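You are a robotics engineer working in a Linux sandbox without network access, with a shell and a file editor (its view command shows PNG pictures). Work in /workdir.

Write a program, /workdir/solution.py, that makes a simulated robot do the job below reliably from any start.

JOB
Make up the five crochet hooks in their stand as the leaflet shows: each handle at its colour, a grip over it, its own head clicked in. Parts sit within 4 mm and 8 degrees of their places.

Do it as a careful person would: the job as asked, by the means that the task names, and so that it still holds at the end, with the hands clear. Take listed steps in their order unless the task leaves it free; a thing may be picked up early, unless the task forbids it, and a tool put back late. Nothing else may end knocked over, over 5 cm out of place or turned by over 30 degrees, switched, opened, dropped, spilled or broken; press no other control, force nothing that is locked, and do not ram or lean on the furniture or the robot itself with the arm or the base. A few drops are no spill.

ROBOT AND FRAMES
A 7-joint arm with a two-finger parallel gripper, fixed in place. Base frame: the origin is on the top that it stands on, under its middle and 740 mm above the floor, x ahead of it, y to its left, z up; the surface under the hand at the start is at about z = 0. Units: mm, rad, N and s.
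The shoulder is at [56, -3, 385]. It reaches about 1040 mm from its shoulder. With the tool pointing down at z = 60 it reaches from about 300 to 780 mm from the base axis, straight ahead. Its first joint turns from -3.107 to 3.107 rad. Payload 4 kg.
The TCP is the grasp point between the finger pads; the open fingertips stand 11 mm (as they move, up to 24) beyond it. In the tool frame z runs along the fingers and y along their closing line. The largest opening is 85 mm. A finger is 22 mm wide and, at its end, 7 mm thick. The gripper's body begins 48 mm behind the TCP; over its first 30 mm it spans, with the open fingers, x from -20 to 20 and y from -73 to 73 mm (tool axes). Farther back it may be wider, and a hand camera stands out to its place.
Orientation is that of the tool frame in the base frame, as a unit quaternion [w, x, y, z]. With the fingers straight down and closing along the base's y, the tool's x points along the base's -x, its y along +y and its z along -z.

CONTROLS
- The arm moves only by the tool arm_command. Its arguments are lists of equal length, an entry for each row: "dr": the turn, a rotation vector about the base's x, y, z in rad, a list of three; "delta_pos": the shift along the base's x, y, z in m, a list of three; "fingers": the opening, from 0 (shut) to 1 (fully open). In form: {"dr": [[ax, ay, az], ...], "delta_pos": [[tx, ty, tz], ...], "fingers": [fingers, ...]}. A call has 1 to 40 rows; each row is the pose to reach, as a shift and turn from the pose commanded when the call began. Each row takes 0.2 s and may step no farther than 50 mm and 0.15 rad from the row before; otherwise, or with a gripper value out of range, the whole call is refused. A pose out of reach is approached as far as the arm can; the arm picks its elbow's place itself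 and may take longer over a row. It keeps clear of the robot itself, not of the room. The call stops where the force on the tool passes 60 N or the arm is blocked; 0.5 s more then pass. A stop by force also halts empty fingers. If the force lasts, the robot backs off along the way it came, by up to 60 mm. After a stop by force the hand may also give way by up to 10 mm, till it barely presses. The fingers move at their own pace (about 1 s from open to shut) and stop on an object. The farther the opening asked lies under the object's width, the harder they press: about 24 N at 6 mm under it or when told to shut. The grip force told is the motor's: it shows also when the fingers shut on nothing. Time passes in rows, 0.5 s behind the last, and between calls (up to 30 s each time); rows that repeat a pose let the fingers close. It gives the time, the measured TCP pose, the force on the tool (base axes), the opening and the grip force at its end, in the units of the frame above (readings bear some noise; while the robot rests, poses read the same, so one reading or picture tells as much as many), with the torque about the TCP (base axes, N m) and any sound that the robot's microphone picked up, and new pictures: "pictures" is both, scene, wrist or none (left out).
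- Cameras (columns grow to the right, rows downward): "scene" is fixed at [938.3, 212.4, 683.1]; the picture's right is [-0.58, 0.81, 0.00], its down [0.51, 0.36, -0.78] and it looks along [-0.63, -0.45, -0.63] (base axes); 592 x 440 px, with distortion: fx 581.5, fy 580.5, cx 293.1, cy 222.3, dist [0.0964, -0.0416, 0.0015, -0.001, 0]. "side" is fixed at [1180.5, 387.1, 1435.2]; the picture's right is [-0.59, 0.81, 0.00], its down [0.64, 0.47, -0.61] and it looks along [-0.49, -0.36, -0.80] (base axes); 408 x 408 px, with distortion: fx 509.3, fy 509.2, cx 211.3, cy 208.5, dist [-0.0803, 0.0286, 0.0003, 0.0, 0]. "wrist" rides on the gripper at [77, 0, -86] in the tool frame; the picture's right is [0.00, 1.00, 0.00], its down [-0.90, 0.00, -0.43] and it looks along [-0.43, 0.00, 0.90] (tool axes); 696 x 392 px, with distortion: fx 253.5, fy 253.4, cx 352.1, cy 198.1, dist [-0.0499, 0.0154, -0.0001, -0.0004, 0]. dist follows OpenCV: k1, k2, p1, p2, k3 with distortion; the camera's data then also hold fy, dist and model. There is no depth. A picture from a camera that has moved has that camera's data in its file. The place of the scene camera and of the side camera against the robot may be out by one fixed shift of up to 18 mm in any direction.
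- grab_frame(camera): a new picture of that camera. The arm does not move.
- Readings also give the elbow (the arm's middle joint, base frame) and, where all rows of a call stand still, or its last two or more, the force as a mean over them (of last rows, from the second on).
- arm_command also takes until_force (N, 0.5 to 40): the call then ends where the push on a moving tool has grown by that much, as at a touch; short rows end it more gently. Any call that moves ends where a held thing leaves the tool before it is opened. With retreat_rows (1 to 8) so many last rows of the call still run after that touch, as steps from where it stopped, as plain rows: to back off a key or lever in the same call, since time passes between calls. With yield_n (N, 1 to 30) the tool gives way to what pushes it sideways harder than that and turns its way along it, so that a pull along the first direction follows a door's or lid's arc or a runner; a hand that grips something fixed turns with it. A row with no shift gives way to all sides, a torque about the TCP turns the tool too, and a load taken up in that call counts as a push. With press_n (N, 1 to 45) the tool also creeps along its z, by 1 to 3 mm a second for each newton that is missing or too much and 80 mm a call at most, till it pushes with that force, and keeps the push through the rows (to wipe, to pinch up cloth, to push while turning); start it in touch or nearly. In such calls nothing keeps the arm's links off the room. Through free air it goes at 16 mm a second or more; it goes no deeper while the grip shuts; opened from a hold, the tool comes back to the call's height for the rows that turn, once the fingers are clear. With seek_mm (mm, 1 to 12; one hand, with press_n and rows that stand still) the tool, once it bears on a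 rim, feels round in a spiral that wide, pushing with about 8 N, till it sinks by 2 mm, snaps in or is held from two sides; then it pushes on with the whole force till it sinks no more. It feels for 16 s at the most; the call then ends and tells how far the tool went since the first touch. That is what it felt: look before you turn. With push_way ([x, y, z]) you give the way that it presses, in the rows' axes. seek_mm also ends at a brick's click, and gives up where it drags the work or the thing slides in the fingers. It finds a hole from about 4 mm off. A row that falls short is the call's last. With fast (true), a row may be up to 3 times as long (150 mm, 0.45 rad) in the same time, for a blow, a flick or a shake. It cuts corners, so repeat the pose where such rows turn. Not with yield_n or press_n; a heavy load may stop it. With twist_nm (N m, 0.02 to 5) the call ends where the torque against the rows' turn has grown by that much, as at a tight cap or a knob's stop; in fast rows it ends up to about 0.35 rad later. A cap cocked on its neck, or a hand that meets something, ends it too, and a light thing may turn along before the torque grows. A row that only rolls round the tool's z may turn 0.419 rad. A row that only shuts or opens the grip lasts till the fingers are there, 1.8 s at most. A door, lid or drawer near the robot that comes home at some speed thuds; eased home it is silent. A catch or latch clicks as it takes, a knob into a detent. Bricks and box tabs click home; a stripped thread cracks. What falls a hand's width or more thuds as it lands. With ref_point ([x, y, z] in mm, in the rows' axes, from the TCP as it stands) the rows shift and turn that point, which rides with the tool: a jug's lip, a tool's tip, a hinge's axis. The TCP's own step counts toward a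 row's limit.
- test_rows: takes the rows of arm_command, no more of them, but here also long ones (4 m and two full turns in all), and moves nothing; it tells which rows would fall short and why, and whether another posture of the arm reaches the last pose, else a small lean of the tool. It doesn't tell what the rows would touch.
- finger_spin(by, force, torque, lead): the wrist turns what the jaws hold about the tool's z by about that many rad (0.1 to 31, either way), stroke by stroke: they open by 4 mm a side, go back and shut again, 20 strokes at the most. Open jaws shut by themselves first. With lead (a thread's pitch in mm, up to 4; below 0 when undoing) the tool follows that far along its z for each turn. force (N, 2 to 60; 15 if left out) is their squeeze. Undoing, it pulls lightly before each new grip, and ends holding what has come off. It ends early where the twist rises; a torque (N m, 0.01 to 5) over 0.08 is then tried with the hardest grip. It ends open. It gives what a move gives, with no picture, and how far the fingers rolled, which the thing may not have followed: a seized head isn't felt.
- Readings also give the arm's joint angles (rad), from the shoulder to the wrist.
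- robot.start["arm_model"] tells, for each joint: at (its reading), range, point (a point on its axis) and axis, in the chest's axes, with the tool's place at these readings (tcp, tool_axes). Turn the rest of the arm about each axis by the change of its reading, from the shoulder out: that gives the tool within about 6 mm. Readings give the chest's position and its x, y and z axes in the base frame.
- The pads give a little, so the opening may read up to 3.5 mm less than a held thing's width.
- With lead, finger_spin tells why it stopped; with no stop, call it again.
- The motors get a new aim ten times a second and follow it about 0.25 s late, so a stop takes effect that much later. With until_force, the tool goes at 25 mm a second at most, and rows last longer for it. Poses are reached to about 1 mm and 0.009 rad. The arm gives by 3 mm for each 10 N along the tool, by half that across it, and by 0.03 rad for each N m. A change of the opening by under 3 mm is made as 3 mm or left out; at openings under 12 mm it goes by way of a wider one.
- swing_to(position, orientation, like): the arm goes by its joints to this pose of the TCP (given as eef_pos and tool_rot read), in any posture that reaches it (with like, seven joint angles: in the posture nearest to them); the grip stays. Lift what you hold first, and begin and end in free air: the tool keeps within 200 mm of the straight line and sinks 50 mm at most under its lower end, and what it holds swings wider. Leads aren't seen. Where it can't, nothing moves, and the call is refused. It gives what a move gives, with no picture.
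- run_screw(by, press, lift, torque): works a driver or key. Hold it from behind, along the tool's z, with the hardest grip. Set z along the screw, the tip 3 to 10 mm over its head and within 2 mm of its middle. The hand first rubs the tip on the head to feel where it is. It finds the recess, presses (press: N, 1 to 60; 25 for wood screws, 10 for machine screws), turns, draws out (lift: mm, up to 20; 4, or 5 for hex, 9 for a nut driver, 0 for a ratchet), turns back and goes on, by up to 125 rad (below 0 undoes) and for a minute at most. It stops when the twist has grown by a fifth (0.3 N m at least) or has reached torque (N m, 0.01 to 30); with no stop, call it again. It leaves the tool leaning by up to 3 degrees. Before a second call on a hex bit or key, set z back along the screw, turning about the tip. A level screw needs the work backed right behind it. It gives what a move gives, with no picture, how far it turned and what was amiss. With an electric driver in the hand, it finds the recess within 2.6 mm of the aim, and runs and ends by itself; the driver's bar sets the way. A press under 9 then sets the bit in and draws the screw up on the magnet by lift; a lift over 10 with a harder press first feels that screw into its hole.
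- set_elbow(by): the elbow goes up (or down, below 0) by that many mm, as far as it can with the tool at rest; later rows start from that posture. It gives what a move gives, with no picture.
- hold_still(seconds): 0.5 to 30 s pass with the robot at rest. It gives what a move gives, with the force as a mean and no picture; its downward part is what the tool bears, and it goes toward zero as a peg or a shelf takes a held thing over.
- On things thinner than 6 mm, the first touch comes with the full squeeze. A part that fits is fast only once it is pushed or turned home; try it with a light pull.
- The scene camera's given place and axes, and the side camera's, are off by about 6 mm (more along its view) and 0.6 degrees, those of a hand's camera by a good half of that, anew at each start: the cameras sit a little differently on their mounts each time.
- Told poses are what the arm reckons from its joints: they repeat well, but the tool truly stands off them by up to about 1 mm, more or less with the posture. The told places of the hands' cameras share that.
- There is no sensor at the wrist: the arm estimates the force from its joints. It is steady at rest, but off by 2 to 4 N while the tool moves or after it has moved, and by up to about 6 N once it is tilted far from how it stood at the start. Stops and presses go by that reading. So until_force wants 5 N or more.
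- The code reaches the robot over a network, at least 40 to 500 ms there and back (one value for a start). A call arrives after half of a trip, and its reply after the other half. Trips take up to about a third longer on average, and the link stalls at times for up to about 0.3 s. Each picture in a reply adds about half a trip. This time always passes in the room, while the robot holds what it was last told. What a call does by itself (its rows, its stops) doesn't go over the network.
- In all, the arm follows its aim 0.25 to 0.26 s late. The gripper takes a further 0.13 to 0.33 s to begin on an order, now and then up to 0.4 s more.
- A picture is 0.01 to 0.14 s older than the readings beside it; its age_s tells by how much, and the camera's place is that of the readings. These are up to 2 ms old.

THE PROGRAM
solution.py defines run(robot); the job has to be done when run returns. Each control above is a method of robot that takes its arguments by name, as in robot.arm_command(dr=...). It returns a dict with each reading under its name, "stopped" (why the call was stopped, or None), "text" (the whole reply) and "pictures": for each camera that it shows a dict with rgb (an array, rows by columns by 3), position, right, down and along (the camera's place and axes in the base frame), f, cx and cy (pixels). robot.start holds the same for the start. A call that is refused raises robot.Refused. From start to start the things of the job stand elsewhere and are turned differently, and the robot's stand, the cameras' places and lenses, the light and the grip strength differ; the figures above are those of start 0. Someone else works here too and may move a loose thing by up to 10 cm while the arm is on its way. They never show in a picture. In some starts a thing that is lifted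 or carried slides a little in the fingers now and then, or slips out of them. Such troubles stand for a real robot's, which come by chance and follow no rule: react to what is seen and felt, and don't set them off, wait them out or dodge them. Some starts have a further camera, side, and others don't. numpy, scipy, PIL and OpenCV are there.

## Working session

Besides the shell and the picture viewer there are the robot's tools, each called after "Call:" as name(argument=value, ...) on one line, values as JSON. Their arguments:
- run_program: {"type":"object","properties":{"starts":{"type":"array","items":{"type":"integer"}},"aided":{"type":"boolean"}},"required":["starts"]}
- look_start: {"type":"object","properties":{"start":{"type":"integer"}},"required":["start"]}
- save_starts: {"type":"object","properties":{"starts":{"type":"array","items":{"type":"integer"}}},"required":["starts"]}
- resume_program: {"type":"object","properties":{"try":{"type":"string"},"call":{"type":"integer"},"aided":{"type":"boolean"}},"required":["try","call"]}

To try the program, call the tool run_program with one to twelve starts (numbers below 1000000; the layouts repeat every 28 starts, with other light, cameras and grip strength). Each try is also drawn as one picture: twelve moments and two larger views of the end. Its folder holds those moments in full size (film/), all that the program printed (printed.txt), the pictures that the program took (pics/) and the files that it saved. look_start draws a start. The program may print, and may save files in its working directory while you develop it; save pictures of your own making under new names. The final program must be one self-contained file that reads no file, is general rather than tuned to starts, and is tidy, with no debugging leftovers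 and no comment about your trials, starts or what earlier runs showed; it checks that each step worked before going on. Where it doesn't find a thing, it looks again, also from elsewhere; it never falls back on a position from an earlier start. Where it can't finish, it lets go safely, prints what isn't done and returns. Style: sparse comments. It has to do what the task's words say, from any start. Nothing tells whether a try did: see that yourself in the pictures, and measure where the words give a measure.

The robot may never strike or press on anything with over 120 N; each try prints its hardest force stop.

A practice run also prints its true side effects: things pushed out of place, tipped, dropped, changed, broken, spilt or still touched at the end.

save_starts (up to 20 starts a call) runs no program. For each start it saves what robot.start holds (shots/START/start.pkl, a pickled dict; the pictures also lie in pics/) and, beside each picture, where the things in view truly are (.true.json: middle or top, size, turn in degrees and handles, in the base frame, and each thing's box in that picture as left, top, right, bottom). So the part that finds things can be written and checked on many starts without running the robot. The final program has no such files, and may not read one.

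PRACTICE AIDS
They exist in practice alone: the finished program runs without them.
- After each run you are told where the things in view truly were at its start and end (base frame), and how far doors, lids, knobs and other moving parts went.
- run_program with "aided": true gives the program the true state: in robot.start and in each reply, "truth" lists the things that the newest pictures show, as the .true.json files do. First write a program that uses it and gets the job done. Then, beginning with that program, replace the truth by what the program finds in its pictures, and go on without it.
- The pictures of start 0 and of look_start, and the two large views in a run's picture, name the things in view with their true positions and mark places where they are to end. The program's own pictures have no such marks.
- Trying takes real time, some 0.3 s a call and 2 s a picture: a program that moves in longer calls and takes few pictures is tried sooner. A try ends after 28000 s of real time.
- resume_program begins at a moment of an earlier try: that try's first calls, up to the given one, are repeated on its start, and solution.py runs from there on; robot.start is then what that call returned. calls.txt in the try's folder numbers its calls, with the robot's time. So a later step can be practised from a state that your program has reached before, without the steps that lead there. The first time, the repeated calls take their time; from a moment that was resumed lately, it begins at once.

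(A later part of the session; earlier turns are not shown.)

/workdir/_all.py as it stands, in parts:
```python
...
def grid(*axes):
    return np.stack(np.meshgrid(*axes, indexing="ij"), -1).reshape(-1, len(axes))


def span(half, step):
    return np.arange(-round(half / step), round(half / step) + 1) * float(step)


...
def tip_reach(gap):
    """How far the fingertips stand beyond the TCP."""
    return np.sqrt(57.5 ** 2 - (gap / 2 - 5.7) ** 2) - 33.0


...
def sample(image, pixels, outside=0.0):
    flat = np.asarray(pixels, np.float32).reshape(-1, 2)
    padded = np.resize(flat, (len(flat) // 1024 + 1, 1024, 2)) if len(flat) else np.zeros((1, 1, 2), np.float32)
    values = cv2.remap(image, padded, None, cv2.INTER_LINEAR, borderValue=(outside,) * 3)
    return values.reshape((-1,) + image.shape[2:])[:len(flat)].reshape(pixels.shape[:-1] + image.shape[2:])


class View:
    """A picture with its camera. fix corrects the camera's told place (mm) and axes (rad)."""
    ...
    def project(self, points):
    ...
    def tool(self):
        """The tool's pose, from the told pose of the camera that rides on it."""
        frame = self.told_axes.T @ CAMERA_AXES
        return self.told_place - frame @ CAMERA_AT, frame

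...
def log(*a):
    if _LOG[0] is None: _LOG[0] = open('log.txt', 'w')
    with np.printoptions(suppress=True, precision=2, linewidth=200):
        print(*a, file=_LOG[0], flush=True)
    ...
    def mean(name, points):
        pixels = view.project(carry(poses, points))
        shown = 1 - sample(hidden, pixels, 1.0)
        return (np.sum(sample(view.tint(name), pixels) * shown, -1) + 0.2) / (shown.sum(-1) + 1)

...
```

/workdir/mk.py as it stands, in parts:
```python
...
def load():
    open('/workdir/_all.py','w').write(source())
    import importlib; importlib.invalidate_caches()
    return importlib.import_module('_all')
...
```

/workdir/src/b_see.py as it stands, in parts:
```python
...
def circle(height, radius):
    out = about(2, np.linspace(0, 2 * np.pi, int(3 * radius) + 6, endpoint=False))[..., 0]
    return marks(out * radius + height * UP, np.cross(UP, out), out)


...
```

View /workdir/v/m.png

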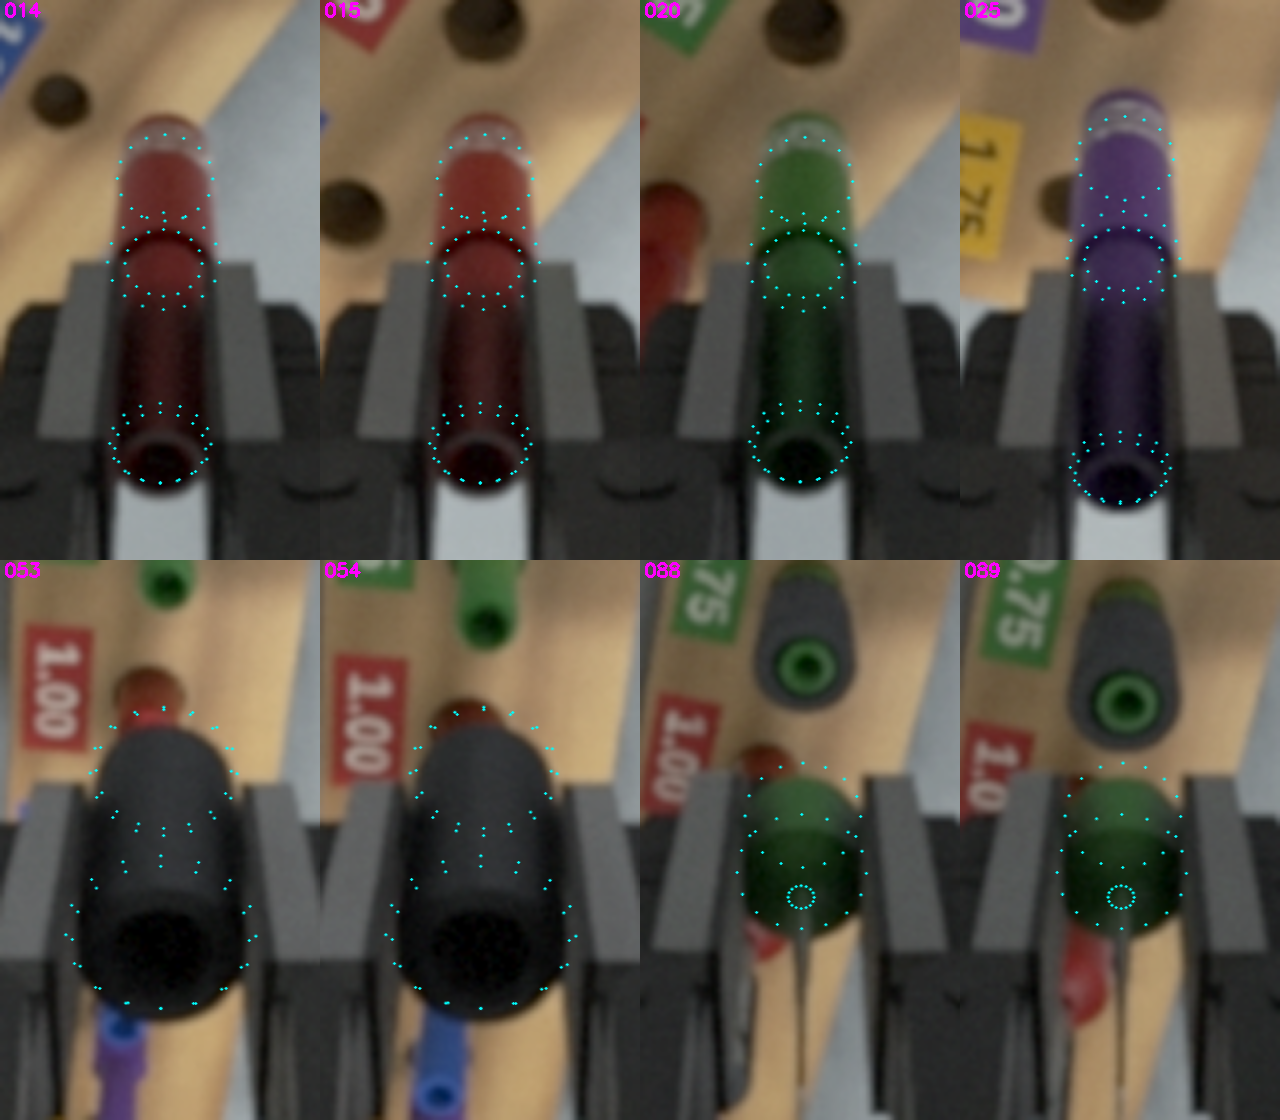

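```bash
cd /workdir && cat > bias.py <<'EOF'
import sys,glob,re,numpy as np
for r in sorted(sum((glob.glob('/workdir/runs/'+g) for g in sys.argv[1:]),[])):
    try: L=open(r+'/log.txt').read().split('\n')
    except: continue
    first=[];acc=[];new=False
    for l in L:
        w=l.split()
        if not w: continue
        if w[0]=='GRASP': new=True
        if w[0]=='slide':
            ok=float(w[2])>max(float(w[4])+0.45+0.03*abs(float(w[1])),1.7)
            if new: first.append(float(w[1]))
            if ok: acc.append(float(w[1]))
            new=False
    cal=[l for l in L if l.startswith('calibrated')][0]
    print(r.split('/')[-1],'miss',sum(l.startswith('MISS') for l in L),'med %.2f'%np.median(first),acc,re.sub(r' +',' ',cal[11:].split('] [')[0]+' |'+cal.split('] [')[1]))
EOF
python3 bias.py '022_*' '023_*' '028_*' '029_*' '036_*' '037_*' | cut -c1-170; grep -n "def calibrate" -B1 -A32 src/b_see.py; grep -n "class View" -A75 src/*.py | cut -d- -f3- | head -90
```

```text
022_start42 miss 0 med 0.00 [] [ 3.27 3.54 -4.13 |0.39 0.07 0.31] 0.9383093997205953 [ 375.5 -359.7 -2.97
022_start43 miss 0 med -0.50 [] [2.52 0.38 1.28 |0.58 0.05 0.25] 0.8527633010812171 [ 171.83 -457.1 -0.51
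022_start44 miss 0 med 0.25 [1.75, -2.0] [1.51 0.74 1.05 |-0.09 -0.32 0.17] 0.9053592983954578 [ 465.08 -291.2 3.03
022_start45 miss 2 med 0.50 [] [-2.15 -0.4 4.15 |-0.04 -0.01 -0.51] 0.8978450949312282 [ 91.91 -533.79 2.04
022_start46 miss 0 med 0.50 [1.75] [2.18 0.76 1.96 | 0.29 -0.04 -0.35] 0.929659525496237 [539.4 124.9 -3.14
022_start47 miss 0 med 0.25 [] [ 1.85 -4.25 -3.99 | 0.18 0.35 -0.54] 0.9000410416923775 [ 176.28 -476.54 2.72
022_start48 miss 0 med 0.00 [] [1.53 1.89 1.35 | 0.2 0.06 -0.17] 0.9447828581904801 [ 191.95 -484.42 2.74
022_start49 miss 0 med 0.00 [] [-0.53 -0.62 0.75 | 0.21 -0.31 0.21] 0.8767079074959799 [ 132.52 -556.01 -1. 
022_start50 miss 0 med 0.00 [] [-1.63 2.72 -0.75 | 0.27 -0.46 0.13] 0.9176689438613844 [ 173.65 -470.25 2.22
022_start51 miss 0 med 0.25 [] [-2.49 -4.41 8.49 |-0.04 -0.43 -0.25] 0.9272023876644008 [ 444.1 -192.59 2.85
022_start52 miss 0 med 0.25 [4.5] [ 1.59 -2.86 -1.82 |-0.08 -0.62 0.15] 0.9262470383380409 [ 250.38 -436.19 2.3 
022_start53 miss 0 med 0.25 [] [-3.08 -1.71 -0.86 | 0.04 -0.19 0.03] 0.884238136317859 [ 162.5 -561.75 -0.81
023_start54 miss 0 med 0.25 [1.5] [-2.53 -6.63 -0.83 | 0.36 -0.31 -0.01] 0.9300453697957882 [ 214.69 -456.7 2.41
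023_start55 miss 0 med -0.25 [] [-2.09 -2.92 5.61 |-0.11 -0.13 0.05] 0.9288925191358088 [ 402.99 -294.12 -2.88
023_start56 miss 0 med 0.00 [2.25] [-1.61 3.01 -3.27 | 0.26 0.24 -0.46] 0.9445542694952537 [ 387.27 -308.68 -3.09
023_start57 miss 0 med -0.25 [3.25] [ 0.67 -0.79 0.81 |-0.12 -0.04 -0.03] 0.9422304394927137 [ 224.27 -497.87 2.51
023_start58 miss 0 med 0.00 [] [-0.72 0.77 -1.42 | 0.17 -0.11 -0.09] 0.9440385737298858 [ 124.69 -490.4 2.25
023_start59 miss 0 med 0.25 [] [-2.79 -2.46 1.92 | 0.04 0.12 -0.35] 0.9310010910141618 [ 418.73 -294.82 -3.06
023_start60 miss 0 med 0.00 [-1.5] [-3.53 -0.42 2.04 | 0.07 -0.13 0.11] 0.9337524648530405 [ 337.23 -351.62 2.89
023_start61 miss 0 med -0.25 [-3.5] [ 0.16 -0.17 9.31 |-0.04 -0.01 0.27] 0.9516189352796802 [ 172.79 -452.56 2.49
023_start62 miss 0 med 0.00 [2.75, 3.5, 2.5] [-1.64 -1.28 4.52 | 0.06 -0.24 0.34] 0.9420729293496881 [736.3 250.15 -2.21
023_start63 miss 0 med 0.00 [] [-0.42 0.62 4.76 |-0.07 0.03 -0.07] 0.9630689286634797 [ 431.12 -268. -3.13
023_start64 miss 0 med 0.00 [] [ 0.49 -3.3 1.4 |0.32 0.08 0.03] 0.8809733390448733 [ 668.1 -311.02 -0.08
023_start65 miss 0 med 0.00 [-2.0] [1.44 0.92 0.41 |0.23 0.02 0.18] 0.901981776847155 [ 443.62 -374.14 -3.05
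028_start66 miss 0 med -0.25 [-1.75, 3.0] [ 0.11 1.1 -6.33 | 0.02 -0.13 0.07] 0.899560458958149 [276.93 440.98 1.44
028_start67 miss 0 med 0.50 [1.5] [-2.73 -0.99 1.45 |0.3 0.06 0.17] 0.9183276106315268 [ 174.25 -568.64 2.1 
028_start68 miss 0 med 0.00 [] [-2.85 -2.09 -7.24 | 0.06 -0.4 -0.17] 0.9260016654627338 [ 432.26 -281.11 3.13
028_start69 miss 2 med 0.00 [] [-2.58 -0.07 0.35 |0.23 0.14 0.02] 0.8952258766715372 [ 233.15 -474. 2.4 
028_start70 miss 0 med -0.25 [] [-0.69 -0.35 -0.7 | 0.15 -0.12 0.38] 0.9089814517222194 [ 374.86 -361.13 -2.97
028_start71 miss 0 med 0.25 [2.5] [ 2.14 -1.93 1.81 | 0.3 0.05 -0.17] 0.9124129725662913 [ 171.62 -457.55 -0.52
028_start72 miss 0 med -0.50 [] [-1.47 -0.1 2.55 | 0.28 0.09 -0.29] 0.9550046025892642 [ 464.82 -291.45 3.03
028_start73 miss 0 med 0.00 [] [ 1.5 -4.27 -3.14 | 0.35 0.02 -0.09] 0.9278751539584454 [ 91.41 -532.66 2.04
028_start74 miss 0 med 0.00 [] [-3.27 1.97 -0.68 |0.15 0.07 0.08] 0.9468135034747218 [540.71 124.51 -3.14
028_start75 miss 0 med 0.25 [1.5] [-0.41 -0.75 4.33 | 0.01 -0.04 -0.06] 0.9056639540441177 [ 175.94 -476.78 2.72
028_start76 miss 0 med 0.00 [-2.25] [ 2.25 -2.15 0.47 | 0.24 -0.29 0.09] 0.909527029025715 [ 191.31 -484.92 2.74
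028_start77 miss 0 med 0.25 [] [-1.89 3.36 -1.29 | 0.13 0.17 -0.15] 0.8784805877767002 [ 132.68 -557.21 -1. 
029_start78 miss 0 med 0.00 [] [1.39 0.9 2.73 |0.48 0.12 0.07
029_start79 miss 0 med 0.00 [] [-3.04 0.94 1.97 |-0.1 -0.44 -0.62
029_start80 miss 0 med 0.50 [] [ 2.14 -0.84 2.19 |-0.3 -0.15 0.12
029_start81 miss 0 med 0.00 [] [ 1.01 -5.29 -1.06 | 0.31 0.09 -0.52
029_start82 miss 0 med 0.00 [] [-0.65 -2.27 -1.93 | 0.23 -0.28 0.16
029_start83 miss 0 med 0.25 [3.25, 1.5, -2.0] [ 1.45 -3.49 1.97 | 0.18 0.14 -0.01
029_start84 miss 0 med 0.25 [] [ 0.04 -1.97 0.16 |-0.04 0.18 -0.02
029_start85 miss 0 med -0.50 [] [-1.73 -0.43 0.07 | 0.45 -0.45 0.29
029_start86 miss 1 med -0.25 [2.75, -3.75, 2.0] [0.32 3.06 1.5 | 0.24 -0.09 0.04
029_start87 miss 0 med 0.00 [1.75] [-0.05 1.33 -2. | 0.36 0.02 -0.09
029_start88 miss 0 med 0.38 [] [ 3.84 -4.45 -3.64 |-0.06 -0.43 -0.06
029_start89 miss 0 med 0.00 [] [-0.87 -0.88 3.55 | 0.17 0.06 -0.03
036_start1016 miss 22 med 1.25 [2.25, 2.0, -8.0, -2.5, 2.0, 4.25] [ 0.64 5.3 -0.94 |-0.28 0.4 0.36
036_start1041 miss 0 med -0.25 [] [ 2.67 -1.25 -2.86 |0.41 0.09 0.29
036_start1071 miss 0 med 0.25 [] [-3.14 2.91 -4.64 | 0.18 -0.06 0.02
036_start1091 miss 0 med -0.50 [] [-1.75 -2.1 -6.85 | 0.37 -0.16 0.08
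036_start83 miss 0 med 0.25 [1.75, 3.0] [ 1.44 -3.57 1.76 |0.22 0.15 0.01
036_start88 miss 0 med 0.00 [1.75, -2.0] [ 3.96 -4.41 -3.65 |-0.06 -0.41 -0.04
037_start1016 miss 34 med 1.75 [-7.0, 3.75, 5.0, -2.5, 1.75, 1.5, 2.25, 3.0, 1.5, -2.5, 3.0, 2.75, 2.25] [ 0.97 5.37 -0.82 |-0.31 0.47 0.33
037_start90 miss 0 med 0.75 [2.0, 3.75] [0.54 0.07 7.39 |-0.1 -0.15 -0.31
037_start91 miss 0 med 0.25 [] [ 1.15 -2.09 -0.2 | 0.17 -0.06 -0.23
037_start92 miss 2 med 0.25 [] [3.1 1.68 1.33 | 0.15 -0.09 -0.19
037_start93 miss 0 med 0.25 [1.5] [ 3.78 1.66 -0.12 | 0.14 -0.07 -0.03
150-
151:def calibrate(views, pose):
152-    """The hand camera's error on its mount, and the stand's pose, from pictures of the stand from several sides."""
153-    def drawer(view):
154-        return lambda x, points: view.refit(x[3:]).project(points @ about(2, x[2]).T + at(x, 0))
155-
156-    def sights(x):
157-        return [s for v in views for s in stand_sights(v.refit(x[3:]), x[:3], v.hand_mask(), drawer(v))]
158-
159-    spread = np.array([20, 20, 0.1] + [4] * 3 + [0.008] * 3)
160-    home = np.r_[pose, np.zeros(6)]
161-    seen = []
162-    for view in views:
163-        rough, score = find_stand(view.refit(np.zeros(6)), view.hand_mask(), [pose])
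164-        if score > 0.3:
165-            seen.append((drawer(view), view.project(carry(rough, LABELS[1:4]))))
166-
167-    def errors(x):
168-        misses = [(draw(x, LABELS[1:4]) - pixels).ravel() for draw, pixels in seen]
169-        return np.concatenate(misses + [(x - home) / spread])
170-
171-    x = least_squares(errors, home, x_scale=spread, loss="soft_l1").x
172-    x = settle(sights, x, spread, (5, 4, 3, 2, 2), home)[0]
173-    for view in views:
174-        view.refit(x[3:])
175-    return x[3:], x[:3]
176-
177-
178-# ---------------------------------------------------------------- the parts
179-# A profile lists (height over the foot, radius) for the length that has the part's own colour. bore is the radius
180-# of the opening in the top, and seams are the heights of other edges that run round the part. grasps are the heights
181-# at which it can be taken; only the first leaves it ready to be fitted.
182-
183-SHAPES = dict(
src/a_base.py:179:class View:
    """A picture with its camera. fix corrects the camera's told place (mm) and axes (rad)."""

    def __init__(self, picture, fix=np.zeros(6), gap=None):
        self.rgb = np.asarray(picture["rgb"], np.float32)
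        self.light = (self.rgb / 255) ** 2.2
        u, _, vt = np.linalg.svd(np.array([picture[k] for k in ("right", "down", "along")], float))
        self.told_axes, self.told_place = u @ vt, np.array(picture["position"], float)
        self.focal = np.array([picture["f"], picture.get("fy", picture["f"])])
        self.centre = np.array([picture["cx"], picture["cy"]])
        self.dist = np.array(picture.get("dist", np.zeros(5)), float)
        self.gap, self.cache = gap, {}
        self.refit(fix)

    def refit(self, fix):
        self.axes = turn(fix[3:]) @ self.told_axes
        self.place = self.told_place + fix[:3] @ self.told_axes
        self.cache.pop("hand", None)
        return self

    def project(self, points):
        local = (points - self.place) @ self.axes.T
        depth = np.maximum(local[..., 2], 1.0)
        x, y = local[..., 0] / depth, local[..., 1] / depth
        r2 = np.minimum(x * x + y * y, 1.5 * np.sum((self.centre / self.focal) ** 2))
        k1, k2, p1, p2, k3 = self.dist
        scale = 1 + r2 * (k1 + r2 * (k2 + r2 * k3))
        bent = np.stack([x * scale + 2 * p1 * x * y + p2 * (r2 + 2 * x * x),
                         y * scale + 2 * p2 * x * y + p1 * (r2 + 2 * y * y)], -1)
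        return bent * self.focal + self.centre

    def on_plane(self, pixels, z):
        matrix = np.array([[self.focal[0], 0, self.centre[0]], [0, self.focal[1], self.centre[1]], [0, 0, 1]])
        flat = cv2.undistortPoints(np.array(pixels, float).reshape(-1, 1, 2), matrix, self.dist)[:, 0]
        rays = np.c_[flat, np.ones(len(flat))] @ self.axes
        return self.place + rays * (z - self.place[2]) / np.minimum(rays[:, 2:], -1e-3)

    def tool(self):
        """The tool's pose, from the told pose of the camera that rides on it."""
        frame = self.told_axes.T @ CAMERA_AXES
        return self.told_place - frame @ CAMERA_AT, frame

    def imagined(self, p, frame, fix, gap):
        """The hand's camera as it would stand at another pose of the tool."""
        view = copy.copy(self)
        view.told_axes, view.told_place, view.cache, view.gap = CAMERA_AXES @ frame.T, p + frame @ CAMERA_AT, {}, gap
        return view.refit(fix)

    def paint(self, mask, points, grow=0):
        points = points[(points - self.place) @ self.axes[2] > 5]
        if len(points) < 3:
            return
        outline = cv2.convexHull(np.clip(self.project(points) * 16, -3e4, 3e4).astype(np.int32))
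        cv2.fillConvexPoly(mask, outline, 1, shift=4)
        if grow:
            cv2.polylines(mask, [outline], True, 1, 2 * grow, shift=4)

    def may_hide(self, solid, point):
        """Whether a convex solid stands before a point rather than behind it."""
        planes = ConvexHull(solid).equations
        return planes[np.argmax(planes @ np.r_[point, 1])] @ np.r_[self.place, 1] < 0

    def masked(self, solids, grow):
        mask = np.zeros(self.rgb.shape[:2], np.float32)
        for solid in solids:
            self.paint(mask, solid, grow)
        return mask

    def hand_mask(self):
        if "hand" not in self.cache:
            tcp, frame = self.tool()
            self.cache["hand"] = self.masked([] if self.gap is None else [
                solid @ frame.T + tcp for solid in hand_solids(self.gap)], 2)
        return self.cache["hand"]

    def colours(self):
```

```bash
cd /workdir && sed -n 1,150p src/b_see.py; cat > fv.py <<'EOF'
import sys,pickle,numpy as np,cv2,mk
from PIL import Image
A=mk.load(); ims=[]
for a in sys.argv[1:]:
    r,n=a.split(':'); v=pickle.load(open(f'runs/{r}/view{int(n):03d}.pkl','rb')); fix=pickle.load(open(f'runs/{r}/view020.pkl','rb'))['fix']
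    view=A.View(v['pic'],fix,v['gap']); p,F=view.tool(); e=A.tip_reach(v['gap']); h=v['gap']/2
    c=view.project(p+F@(11,0,e-10)); s=6; hx,hy=26,36
    x0,y0=int(c[0])-hx,int(c[1])-hy
    im=np.asarray(v['pic']['rgb'],np.uint8)[y0:y0+2*hy,x0:x0+2*hx]
    im=(255*(im/255)**0.7).astype(np.uint8)
    im=cv2.resize(im,None,fx=s,fy=s,interpolation=cv2.INTER_CUBIC)
    for P in [(11,y,z) for y in (-h-7.5,-h,h,h+7.5) for z in (e,e-10,e-20,e-38)]:
        q=(view.project(p+F@P)-(x0,y0)+0.5)*s-0.5; cv2.circle(im,tuple(np.round(q*16).astype(int).tolist()),20,(0,255,255),-1,cv2.LINE_AA,4)
    cv2.putText(im,a[-9:]+' %.1f'%v['gap'],(4,16),0,0.6,(255,0,255),2); ims.append(im)
while len(ims)%4: ims.append(0*ims[0])
Image.fromarray(np.vstack([np.hstack(ims[i:i+4]) for i in range(0,len(ims),4)])).save('v/m.png')
EOF
python3 fv.py 038_start1016:2 038_start1016:7 037_start90:2 037_start90:7 037_start91:2 037_start91:7 037_start93:2 037_start93:7
```

```text
# ---------------------------------------------------------------- fitting outlines to edges
# An outline is an array of marks. Each mark is a point, a point a hair farther along, and one a hair outside.

HAIR = 0.1


def marks(points, along, outward):
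    points = np.asarray(points, float)
    return np.stack([points, points + HAIR * np.asarray(along), points + HAIR * np.asarray(outward)], 1)


def facing(pixels):
    """The outward normals of marks that are given as pixels."""
    normals = unit(pixels[:, 1] - pixels[:, 0])[:, ::-1] * (1, -1)
    return normals * np.sign(np.sum(normals * (pixels[:, 2] - pixels[:, 0]), 1, keepdims=True))


def snap(view, pixels, tint, hidden, reach):
    """For each mark the nearby edge where the tint ends: its pixel, the normal, and a weight from 0 to 1."""
    normals, steps = facing(pixels), span(reach + 2, 0.5)
    line = pixels[:, :1] + normals[:, None] * steps[:, None]
    light, inside = sample(view.light, line), sample(tint, line)
    change = np.linalg.norm(light[:, 6:-2] - light[:, 2:-6] + light[:, 5:-3] - light[:, 3:-5], axis=2)
    contrast = np.linalg.norm(np.sqrt(light[:, 7:-1]) - np.sqrt(light[:, 1:-7]), axis=2)
    gate = ramp(inside[:, :-8] - inside[:, 8:], 0.05, 0.35)
    gate *= sample(hidden, line[:, 2:-6], 1.0) + sample(hidden, line[:, 6:-2], 1.0) == 0
    gate[:, 1:-1] *= (change[:, 1:-1] >= change[:, :-2]) & (change[:, 1:-1] >= change[:, 2:])
    worth = np.sqrt(contrast) * gate * np.exp(-0.5 * (steps[4:-4] / (0.8 * reach)) ** 2)
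    rows, best = np.arange(len(line)), worth[:, 1:-1].argmax(1) + 1
    before, top, after = (change[rows, best + k] for k in (-1, 0, 1))
    offset = steps[4:-4][best] + 0.25 * (after - before) / np.maximum(2 * top - before - after, 1e-6)
    weight = gate[rows, best] * ramp(contrast[rows, best], 0.02, 0.2)
    return pixels[:, 0] + normals * np.clip(offset, -reach, reach)[:, None], normals, weight


def settle(sights, guess, spread, reaches, home=None):
    """Moves the unknowns until outlines lie on edges; gives them, and the share of open marks that found one.

    sights(unknowns) lists (view, outline, tint, hidden, draw), where draw(unknowns, points) gives pixels.
    """
    x, spread = np.array(guess, float), np.array(spread, float)
    home = x.copy() if home is None else home
    for reach in reaches:
        matches, count = [], 0
        for view, outline, tint, hidden, draw in sights(x):
            if len(outline):
                pixels = draw(x, outline)
                edge, normals, weight = snap(view, pixels, tint, hidden, reach)
                count += np.sum(sample(hidden, pixels[:, 0], 1.0) == 0)
                matches.append([draw] + [a[weight > 0] for a in (outline[:, 0], edge, normals, weight)])
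        weights = np.concatenate([m[4] for m in matches] + [np.zeros(0)])
        if not len(weights):
            return x, 0.0

        def errors(x):
            return np.concatenate([np.sum((draw(x, points) - edge) * normals, 1)
                                   for draw, points, edge, normals, _ in matches])

        error = errors(x)
        slopes = np.stack([errors(x + nudge) - error for nudge in np.diag(0.01 * spread)], 1) * 100
        step = np.zeros(len(x))
        for _ in range(6):
            trust = weights / (1 + ((error + slopes @ step) / (0.3 * reach)) ** 2)
            step = -np.linalg.solve(slopes.T * trust @ slopes + np.eye(len(x)),
                                    slopes.T @ (trust * error) + (x - home) / spread)
        x = x + step * spread
    return x, np.sum((abs(errors(x)) < 0.9) * np.minimum(3 * weights, 1)) / max(count, 10)


# ---------------------------------------------------------------- the stand

STAND, PITCH, RACK_TOP = np.array([135.0, 36.0, 34.0]), 52.0, 22.0
HOLES = np.array([(PITCH * k, 0, STAND[2]) for k in range(-2, 3)])
LABELS, LABEL = HOLES - (0, 24.0, 0), np.array([18.0, 9.0])
LABEL_RIM = np.r_[grid([-12, -4, 4, 12], [-7, 7], [0]), grid([-14, 14], [0], [0])]


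def rectangle(middle, half, step, sides=((1, 0), (-1, 0), (0, 1), (0, -1))):
    outline = [np.zeros((0, 3, 3))]
    for out in np.array([(u, v, 0) for u, v in sides], float):
        along, size = np.cross(UP, out), at(half, 0)
        shares = span(abs(along) @ size - 0.5 * step - 1, step)[:, None]
        outline.append(marks(middle + out * size + shares * along, along, out))
    return np.concatenate(outline)


def stand_score(view, poses, hidden):
    """How much the picture looks like the stand at each pose, from about 0 to 1."""
    def mean(name, points):
        pixels = view.project(carry(poses, points))
        shown = 1 - sample(hidden, pixels, 1.0)
        return (np.sum(sample(view.tint(name), pixels) * shown, -1) + 0.2) / (shown.sum(-1) + 1)

    labels = np.array([mean(colour, LABEL_RIM + label) for colour, label in zip(COLOURS, LABELS)])
    wood = np.r_[grid(span(130, 26), [14, 28], [STAND[2]]), grid(span(130, 52), [-24.5], [STAND[2]]) + (26, 0, 0)]
    return labels.mean(0) * (0.4 + 0.6 * mean("wood", wood[abs(wood[:, 0]) < 131]))


def labels_seen(view, pose, hidden):
    """The share of the labels that is in sight, and the share of that which has its colour."""
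    pixels = view.project(carry(pose, (LABELS[:, None] + LABEL_RIM).reshape(-1, 3))).reshape(5, -1, 2)
    shown = 1 - sample(hidden, pixels, 1.0)
    tints = [sample(view.tint(colour), p) for colour, p in zip(COLOURS, pixels)]
    return shown.mean(), np.sum(tints * shown) / (shown.sum() + 1)


def find_stand(view, hidden, guesses=()):
    """The stand's likeliest pose in one picture, and its score."""
    spots = []
    for k, colour in enumerate(COLOURS[:4]):
        mask = cv2.morphologyEx(np.uint8(view.tint(colour) * (1 - hidden) > 0.4), cv2.MORPH_CLOSE, np.ones((3, 3)))
        _, _, stats, middles = cv2.connectedComponentsWithStats(mask)
        for blob in np.argsort(-stats[1:, 4])[:25] + 1:
            spots.append((k, view.on_plane(middles[blob], STAND[2])[0]))
    poses = list(guesses)
    for (i, a), (j, b) in itertools.combinations(spots, 2):
        if i < j and abs(np.linalg.norm(b - a) / (PITCH * (j - i)) - 1) < 0.25:
            yaw = np.arctan2(b[1] - a[1], b[0] - a[0])
            poses.append(at((a + b) / 2 - about(2, yaw) @ (LABELS[i] + LABELS[j]) / 2, yaw))
    if not poses:
        return None, 0.0
    poses = np.array(poses)
    for size in (4, 2, 1):
        poses = poses[np.argsort(-stand_score(view, poses, hidden))[:4]]
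        poses = (poses[:, None] + grid(span(2, 1), span(2, 1), span(0.02, 0.01)) * size).reshape(-1, 3)
    scores = stand_score(view, poses, hidden)
    return poses[scores.argmax()], scores.max()


def stand_sights(view, pose, hidden, draw):
    eye = (view.place - at(pose, 0)) @ about(2, pose[2])
    sides = [s for s in ((1, 0), (-1, 0), (0, 1), (0, -1)) if eye[:2] @ s < STAND[:2] @ np.abs(s)]
    labels = np.concatenate([rectangle(label, LABEL, 3) for label in LABELS[:4]])
    wood = view.tint("wood")
    return [(view, rectangle(STAND * UP, STAND - 0.25, 5, sides), wood, hidden, draw),
            (view, labels, 1 - wood, hidden, draw)]


def fit_stand(views, pose, masks):
    def drawer(view):
        return lambda x, points: view.project(points @ about(2, x[2]).T + at(x, 0))

    def sights(x):
        return [s for view, mask in zip(views, masks) for s in stand_sights(view, x, mask, drawer(view))]

    return settle(sights, pose, (5, 5, 0.05), (6, 4, 3, 2))
```

View /workdir/v/m.png

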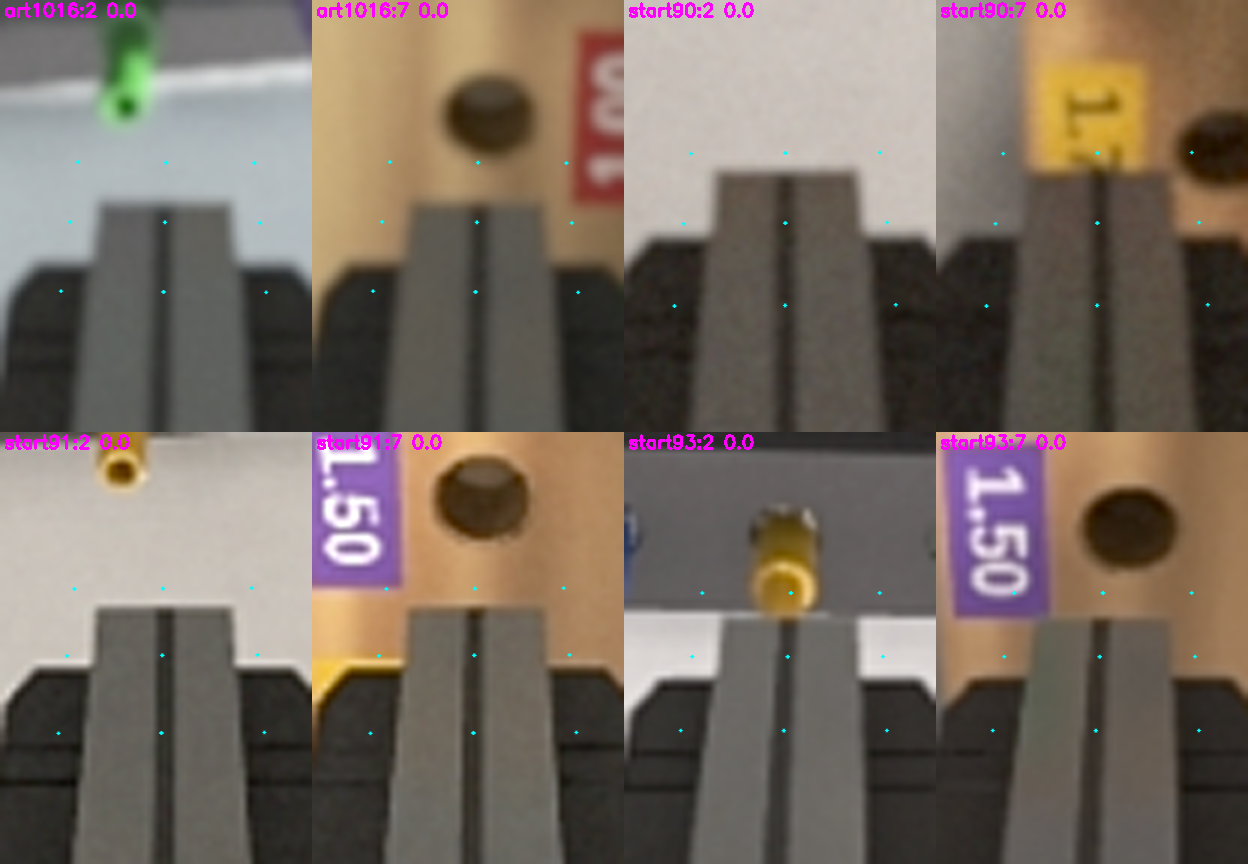

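```bash
cd /workdir && cat > ft.py <<'EOF'
import sys,glob,pickle,numpy as np,mk
A=mk.load()
def load(r):
    vs=[]
    for n in range(1,21):
        v=pickle.load(open(f'{r}/view{n:03d}.pkl','rb'))
        if v['gap']<1 and not np.any(v['fix']) or (v['gap']<1 and len(vs)<9 and not v['fitted'] and n<=10): vs.append(v)
        fix=v['fix']
    return vs,fix
def peak(y,s):
    k=np.clip(np.argmax(y),1,len(y)-2); a,b,c=y[k-1:k+2]
    return s[k]+(s[1]-s[0])*0.5*(c-a)/(2*b-a-c)
def measure(views):
    v=views[0]; p,F=v.tool()
    s=A.span(8,0.1)
    line=np.stack([A.grid(11+s,[y],[22.0]) for y in (-4,-3,-2,2,3,4)],1)
    px=v.project(line@F.T+p)
    ch=[]
    for w in views:
        l=A.sample(w.light,px).mean(1); g=np.linalg.norm(l[6:]-l[:-6],axis=1); ch.append(g/(g.max()+1e-9))
    dx=peak(np.mean(ch,0),s[3:-3])
    out=[dx,np.mean(ch,0).max()]
    for zs in ((12,14,16,18),(-8,-6,-4,-2)):
        line=np.stack([A.grid([11],s,[z]) for z in zs],1); px=v.project(line@F.T+p)
        l=np.mean([A.sample(w.light,px).mean((1,2)) for w in views],0)
        d=(l[:-40]+l[40:])/2-l[20:-20]; m=abs(s[20:-20])<3.5
        out.append(peak(d[m]/l[:-40][m],s[20:-20][m]))
    return out
if __name__=='__main__':
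  R=[]
  for r in sorted(sum((glob.glob('/workdir/runs/'+g) for g in sys.argv[1:]),[])):
    try: vs,fix=load(r)
    except Exception as e: continue
    views=[A.View(v['pic'],fix,v['gap']) for v in vs]
    m=measure(views)
    first=[];new=False
    for l in open(r+'/log.txt'):
        w=l.split()
        if w[:1]==['GRASP']: new=True
        if w[:1]==['slide']:
            if new: first.append(float(w[1]))
            new=False
    first=np.array(first); med=np.mean(np.sort(first)[3:-3])
    R.append(m+[med,np.degrees(fix[3])]); print(r.split('/')[-1],len(vs),np.round(R[-1],2))
  R=np.array(R); print(np.median(R,0).round(2),R.std(0).round(2)); print(np.corrcoef(R.T).round(2))
EOF
python3 ft.py '022_*' '023_*' '028_*' '029_*' '036_*' '037_*'
```

```text
022_start42 9 [-0.8   0.88 -0.17 -0.17  0.03  0.39]
022_start43 9 [-0.05  0.94  0.57  0.63 -0.36  0.58]
022_start44 9 [-0.53  0.92 -0.16  0.05  0.17 -0.09]
022_start45 9 [-0.65  0.99  0.27  0.24  0.39 -0.04]
022_start46 9 [-1.28  0.96  0.21  0.19  0.42  0.29]
022_start47 9 [-0.79  0.94  0.27  0.12  0.22  0.18]
022_start48 9 [-0.27  0.75  0.36  0.25 -0.08  0.2 ]
022_start49 9 [-1.46  0.99  0.12  0.1   0.17  0.21]
022_start50 9 [-0.95  0.97  0.23  0.06 -0.17  0.27]
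022_start51 9 [-0.8   0.8  -0.07 -0.1   0.25 -0.04]
022_start52 9 [-0.22  0.92  4.17 -0.51  0.22 -0.08]
022_start53 9 [-0.54  0.94  0.13  0.08  0.19  0.04]
023_start54 9 [-0.39  0.94  0.1   0.14  0.03  0.36]
023_start55 9 [-0.72  0.83 -0.1  -0.04   nan -0.11]
023_start56 9 [-0.9   0.7   0.13  0.18  0.25  0.26]
023_start57 9 [-0.39  0.98 -0.15  0.19 -0.25 -0.12]
023_start58 9 [-0.89  0.91 -0.45  0.15  0.08  0.17]
023_start59 9 [-1.1   0.81  0.38  0.39  0.22  0.04]
023_start60 9 [-0.04  0.78 -0.37 -0.36  0.08  0.07]
023_start61 9 [-0.17  0.9  -0.16 -0.06 -0.44 -0.04]
023_start62 9 [-0.31  0.84 -0.16 -0.03 -0.02  0.06]
023_start63 9 [-1.06  0.91 -0.   -0.05  0.22 -0.07]
023_start64 9 [-0.82  0.91 -0.16 -0.06  0.11  0.32]
023_start65 9 [-0.42  0.88  0.03  0.19 -0.14  0.23]
028_start66 9 [-0.8   0.88  0.29  0.28 -0.28  0.02]
028_start67 9 [-0.53  1.    0.    0.03  0.56  0.3 ]
028_start68 9 [-0.41  0.95  0.04  0.05 -0.06  0.06]
028_start69 9 [-0.49  0.96 -0.06 -0.03 -0.03  0.23]
028_start70 9 [-0.13  0.93  0.12  0.14 -0.11  0.15]
028_start71 9 [-0.58  0.92  0.12  0.29  0.14  0.3 ]
028_start72 9 [-0.29  0.94  0.18  0.46 -0.44  0.28]
028_start73 9 [-1.11  0.98  0.    0.13 -0.06  0.35]
028_start74 9 [-0.89  0.89  0.03  0.2  -0.08  0.15]
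028_start75 9 [-0.9   0.93  0.12  0.29  0.28  0.01]
028_start76 9 [-0.86  0.8  -0.03 -0.07 -0.03  0.24]
028_start77 9 [-1.44  0.96  0.09  0.14  0.39  0.13]
029_start78 9 [-0.77  0.81  0.19  0.13 -0.11  0.48]
029_start79 9 [-0.65  0.85 -0.04 -0.15 -0.11 -0.1 ]
029_start80 9 [-0.9   0.84 -0.27 -0.16  0.47 -0.3 ]
029_start81 9 [-0.7   0.97  0.12  0.16 -0.14  0.31]
029_start82 9 [-0.61  0.87  0.36  0.28 -0.03  0.23]
029_start83 9 [-0.77  0.84  0.15  0.05  0.25  0.18]
029_start84 9 [-1.08  0.93  0.1   0.11  0.17 -0.04]
029_start85 9 [-0.65  0.94  0.18  0.26 -0.56  0.45]
029_start86 9 [-1.    0.92  0.01  0.03 -0.19  0.24]
029_start87 9 [-0.93  0.89 -0.09 -0.08  0.11  0.36]
029_start88 9 [-0.42  0.92 -0.09 -0.01   nan -0.06]
029_start89 9 [-0.68  0.92 -0.05  0.45 -0.06  0.17]
036_start1016 9 [-2.05  0.95 12.35 -0.02  0.89 -0.28]
036_start1041 9 [-0.59  0.9   0.04  0.06 -0.31  0.41]
036_start1071 9 [-0.66  0.86  0.19  0.33  0.06  0.18]
036_start1091 9 [-0.02  0.78 -0.36 -0.22 -0.31  0.37]
036_start83 9 [-0.8   0.82  0.1   0.02  0.28  0.22]
036_start88 9 [-0.5   0.9   0.01  0.1  -0.06 -0.06]
037_start1016 9 [-2.04  0.95 -0.01 -0.06  1.94 -0.31]
037_start90 9 [-0.05  0.84  0.22  0.23  0.61 -0.1 ]
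037_start91 9 [-0.36  0.88  0.17  0.04  0.19  0.17]
037_start92 9 [-0.99  0.9   0.28  0.26  0.08  0.15]
037_start93 9 [-1.12  0.9  -0.   -0.02  0.31  0.14]
[-0.7   0.91  0.09  0.1    nan  0.17] [0.42 0.06 1.68 0.19  nan 0.2 ]
[[ 1.   -0.23 -0.35  0.01   nan  0.22]
 [-0.23  1.    0.13  0.19   nan  0.01]
 [-0.35  0.13  1.   -0.13   nan -0.29]
 [ 0.01  0.19 -0.13  1.     nan  0.31]
 [  nan   nan   nan   nan   nan   nan]
 [ 0.22  0.01 -0.29  0.31   nan  1.  ]]
numpy/_core/fromnumeric.py:3860: RuntimeWarning: Mean of empty slice.
  return _methods._mean(a, axis=axis, dtype=dtype,
numpy/_core/_methods.py:144: RuntimeWarning: invalid value encountered in scalar divide
  ret = ret.dtype.type(ret / rcount)
```

```bash
cd /workdir && awk '/GRASP/{n++} n==1||n==3||n==6||n==12' runs/038_start1016/log.txt | grep -E "GRASP|close_in|move|swing" | sed -E "s/\{[^}]*\}//g; s/ +/ /g" | cut -c1-125 | awk '/GRASP/{k=0} k++<11'; grep -c . runs/038_start1016/log.txt; python3 - <<'EOF'
import pickle,numpy as np
v=pickle.load(open('/workdir/runs/038_start1016/view013.pkl','rb'))
print({k:x for k,x in v['pic'].items() if k!='rgb'})
for r in ('037_start90','037_start91','037_start92'):
  v=pickle.load(open(f'/workdir/runs/{r}/view013.pkl','rb'))
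  print({k:x for k,x in v['pic'].items() if k in('f','fy','cx','cy','dist','age_s')})
EOF
```

```text
GRASP the red handle [635.04 -99.35 58.05] cost 0.09 tilt -0 opening 27
 . 107.9 move [635.1 -99.4 208.5] -> [635.3, -99.2, 208.1] F [-0.8, -0.3, -1.9] gap 26.8 q [-0.17 0.82 0.02 1.26 -0.02 1.06 -
close_in the red handle score 0.77 share 0.27 [-1. 0.53 -0. ] [0.62 0.19]
 . 112.5 move [634.2 -98.8 128.5] -> [634.6, -98.8, 128.3] F [0.5, -1.9, -2.2] gap 26.8 q [-0.16 0.93 0.03 1.32 -0.03 0.89 -2
close_in the red handle score 0.81 share 0.27 [-0.03 -0.59 -0. ] [0.7 0.08]
 . 115.3 move [634.2 -99.4 88.5] -> [634.0, -99.2, 88.2] F [-0.4, -1.1, -1.7] gap 26.8 q [-0.17 1. 0.02 1.33 -0.02 0.81 -2.43
 . 117.0 move [634.2 -99.4 88.5] -> [634.1, -99.3, 88.5] F [-0.4, -1.0, -1.6] gap 10.8 q [-0.17 1. 0.02 1.33 -0.02 0.81 -2.43
 . 118.3 move [634.2 -99.4 88.5] -> [634.1, -99.3, 88.5] F [-0.5, -1.1, -1.7] gap 10.8 q [-0.17 1. 0.02 1.33 -0.02 0.81 -2.43
 . 119.8 move [634.2 -99.4 113.5] -> [633.9, -99.5, 113.8] F [0.5, -1.7, -2.4] gap 10.8 q [-0.16 0.95 0.02 1.33 -0.03 0.86 -2
 . 121.1 move [634.2 -99.4 208.5] -> [633.7, -99.1, 209.0] F [-0.7, -1.6, -3.7] gap 10.8 q [-0.17 0.82 0.01 1.26 -0.01 1.06 -
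 . 123.3 swing [ 628.5 -299.8 207.5] [-0.49 0.96 -0. 0.96 -0.01 1.21 -2.12] -> [628.2, -299.9, 207.4] F [-0.3, 0.5, -1.6] gap
GRASP the purple handle [685.33 -98.35 58.05] cost 0.37 tilt -6 opening 27
 . 187.4 move [683.6 -99.3 208.4] -> [682.9, -99.2, 208.7] F [-0.8, -0.8, -1.7] gap 26.8 q [-0.18 0.88 0.04 1.15 -0.12 1.04 -
close_in the purple handle score 0.87 share 0.59 [-1.03 0.26 -0.01] [0.46 0.5 ]
 . 192.0 move [682.7 -98.9 128.4] -> [682.4, -98.9, 128.1] F [-0.9, 0.1, -0.9] gap 26.8 q [-0.18 0.98 0.02 1.21 -0.12 0.87 -2
close_in the purple handle score 0.96 share 0.49 [-0.14 -0.26 0. ] [0.93 0.62]
 . 194.8 move [682.7 -99.2 88.4] -> [682.5, -98.8, 87.7] F [0.3, -0.7, 0.4] gap 26.8 q [-0.18 1.04 0.03 1.22 -0.13 0.8 -2.34]
 . 196.3 move [682.7 -99.2 88.4] -> [682.7, -98.9, 88.8] F [0.0, -0.6, -0.4] gap 10.8 q [-0.18 1.04 0.03 1.22 -0.13 0.8 -2.34
 . 197.6 move [682.7 -99.2 88.4] -> [682.7, -99.0, 88.8] F [-0.1, -0.8, -0.4] gap 10.8 q [-0.18 1.04 0.03 1.22 -0.13 0.8 -2.3
 . 199.1 move [682.7 -99.2 113.4] -> [682.5, -98.9, 113.1] F [-0.5, -1.1, -2.6] gap 10.8 q [-0.18 1. 0.03 1.22 -0.13 0.85 -2.
 . 200.4 move [682.7 -99.2 208.4] -> [682.0, -98.6, 208.7] F [-1.4, -1.0, -2.0] gap 10.8 q [-0.18 0.87 0.03 1.15 -0.11 1.04 -
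 . 203.4 swing [ 732.2 -314.6 207.4] [-0.47 1.22 -0. 0.39 -0.07 1.43 -2.54] -> [731.6, -315.3, 206.6] F [0.3, -0.6, -2.6] gap
GRASP a grip [ 387.78 -414.72 19.5 ] cost 0.07 tilt -0 opening 38
 . 388.1 move [ 387.8 -414.7 160.3] -> [387.2, -414.2, 159.9] F [0.8, -0.4, -1.7] gap 37.5 q [-0.91 0.78 -0.01 1.54 0.01 0.82
close_in a grip score 0.85 share 0.97 [ 0.42 -0.59 0.01] [0.12 0.15]
 . 392.7 move [ 388.2 -415.3 80.3] -> [388.0, -415.3, 80.6] F [0.8, -1.6, 0.8] gap 37.5 q [-0.91 0.92 -0.02 1.56 0.02 0.66 -2
close_in a grip score 0.96 share 0.95 [-0.12 -0.03 0.01] [0.08 0.17]
 . 395.5 move [ 388.1 -415.3 40.3] -> [387.9, -415.1, 40.0] F [1.0, 0.3, -0.8] gap 37.5 q [-0.91 1. -0. 1.55 0.01 0.58 -2.64]
 . 397.0 move [ 388.1 -415.3 40.3] -> [387.8, -415.2, 40.0] F [0.5, -1.5, -0.1] gap 19.5 q [-0.91 1. -0. 1.55 0.01 0.58 -2.64
 . 398.3 move [ 388.1 -415.3 40.3] -> [387.8, -415.1, 40.0] F [0.6, -1.4, -0.3] gap 19.5 q [-0.91 1. -0. 1.56 0.01 0.58 -2.64
 . 399.7 move [ 388.1 -415.3 65.3] -> [388.2, -415.6, 65.1] F [0.8, -1.0, -2.8] gap 19.5 q [-0.9 0.95 0. 1.56 0. 0.63 -2.63]
 . 401.0 move [ 388.1 -415.3 160.3] -> [387.4, -414.8, 160.0] F [-0.3, -1.4, -2.7] gap 19.5 q [-0.91 0.78 -0.01 1.53 0.01 0.8
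 . 403.3 swing [ 579.4 -303.1 182.3] [-0.53 0.89 -0. 1.2 -0. 1.05 -2.61] -> [579.3, -303.2, 181.9] F [-0.4, -1.7, -1.1] gap 1
GRASP the green head [ 450.64 -183.91 29.55] cost 1.13 tilt 6 opening 32
 . 666.3 move [ 452.5 -183.7 168.8] -> [452.4, -183.3, 168.2] F [-0.3, -2.1, -2.1] gap 31.5 q [-0.38 0.66 0.04 1.78 0.04 0.79
close_in the green head score 0.96 share 0.73 [-0.18 -0.19 -0. ] [-0.01 0.06]
 . 670.9 move [ 452.4 -183.8 88.8] -> [451.8, -183.6, 88.4] F [0.1, -0.8, 0.4] gap 31.5 q [-0.36 0.82 0.06 1.82 0.01 0.6 -2.6
close_in the green head score 0.97 share 0.59 [-0.27 0.07 0. ] [-0.01 0.06]
 . 674.3 move [ 452.1 -183.8 48.8] -> [451.9, -183.8, 49.3] F [-0.7, -2.5, 0.1] gap 31.5 q [-0.37 0.91 0.05 1.81 0.02 0.52 -2
 . 675.8 move [ 452.1 -183.8 48.8] -> [451.8, -183.8, 49.1] F [-0.5, -2.4, 0.3] gap 16.0 q [-0.37 0.91 0.05 1.81 0.02 0.52 -2
 . 677.0 move [ 452.1 -183.8 48.8] -> [451.8, -183.8, 49.2] F [-0.6, -2.7, 0.2] gap 16.0 q [-0.37 0.91 0.05 1.81 0.02 0.52 -2
 . 678.5 move [ 452.1 -183.8 73.8] -> [452.3, -184.0, 74.1] F [-0.2, -2.5, -1.2] gap 16.0 q [-0.37 0.85 0.06 1.81 0.02 0.57 -
 . 680.0 move [ 452.1 -183.8 168.8] -> [452.1, -183.3, 169.2] F [0.0, -0.7, -0.2] gap 16.0 q [-0.37 0.66 0.05 1.78 0.03 0.79 
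 . 682.7 swing [ 566.2 -302.3 192.8] [-0.51 0.92 -0. 1.12 0.07 1.19 -2.53] -> [566.5, -302.5, 193.3] F [-0.9, -0.3, 0.3] gap 
880
{'position': array([ 566.4, -137.8,  214.3]), 'right': array([-4.986e-01,  8.669e-01, -4.000e-04]), 'down': array([0.7815, 0.4496, 0.4324]), 'along': array([ 0.3751,  0.2153, -0.9016]), 'f': 253.5, 'cx': 352.1, 'cy': 198.1, 'fy': 253.4, 'dist': array([-0.0499,  0.0154, -0.0001, -0.0004,  0.    ]), 'model': 'radial', 'age_s': 0.019}
{'f': 253.5, 'cx': 352.1, 'cy': 198.1, 'fy': 253.4, 'dist': array([-0.0499,  0.0154, -0.0001, -0.0004,  0.    ]), 'age_s': 0.04}
{'f': 253.5, 'cx': 352.1, 'cy': 198.1, 'fy': 253.4, 'dist': array([-0.0499,  0.0154, -0.0001, -0.0004,  0.    ]), 'age_s': 0.044}
{'f': 253.5, 'cx': 352.1, 'cy': 198.1, 'fy': 253.4, 'dist': array([-0.0499,  0.0154, -0.0001, -0.0004,  0.    ]), 'age_s': 0.047}
```

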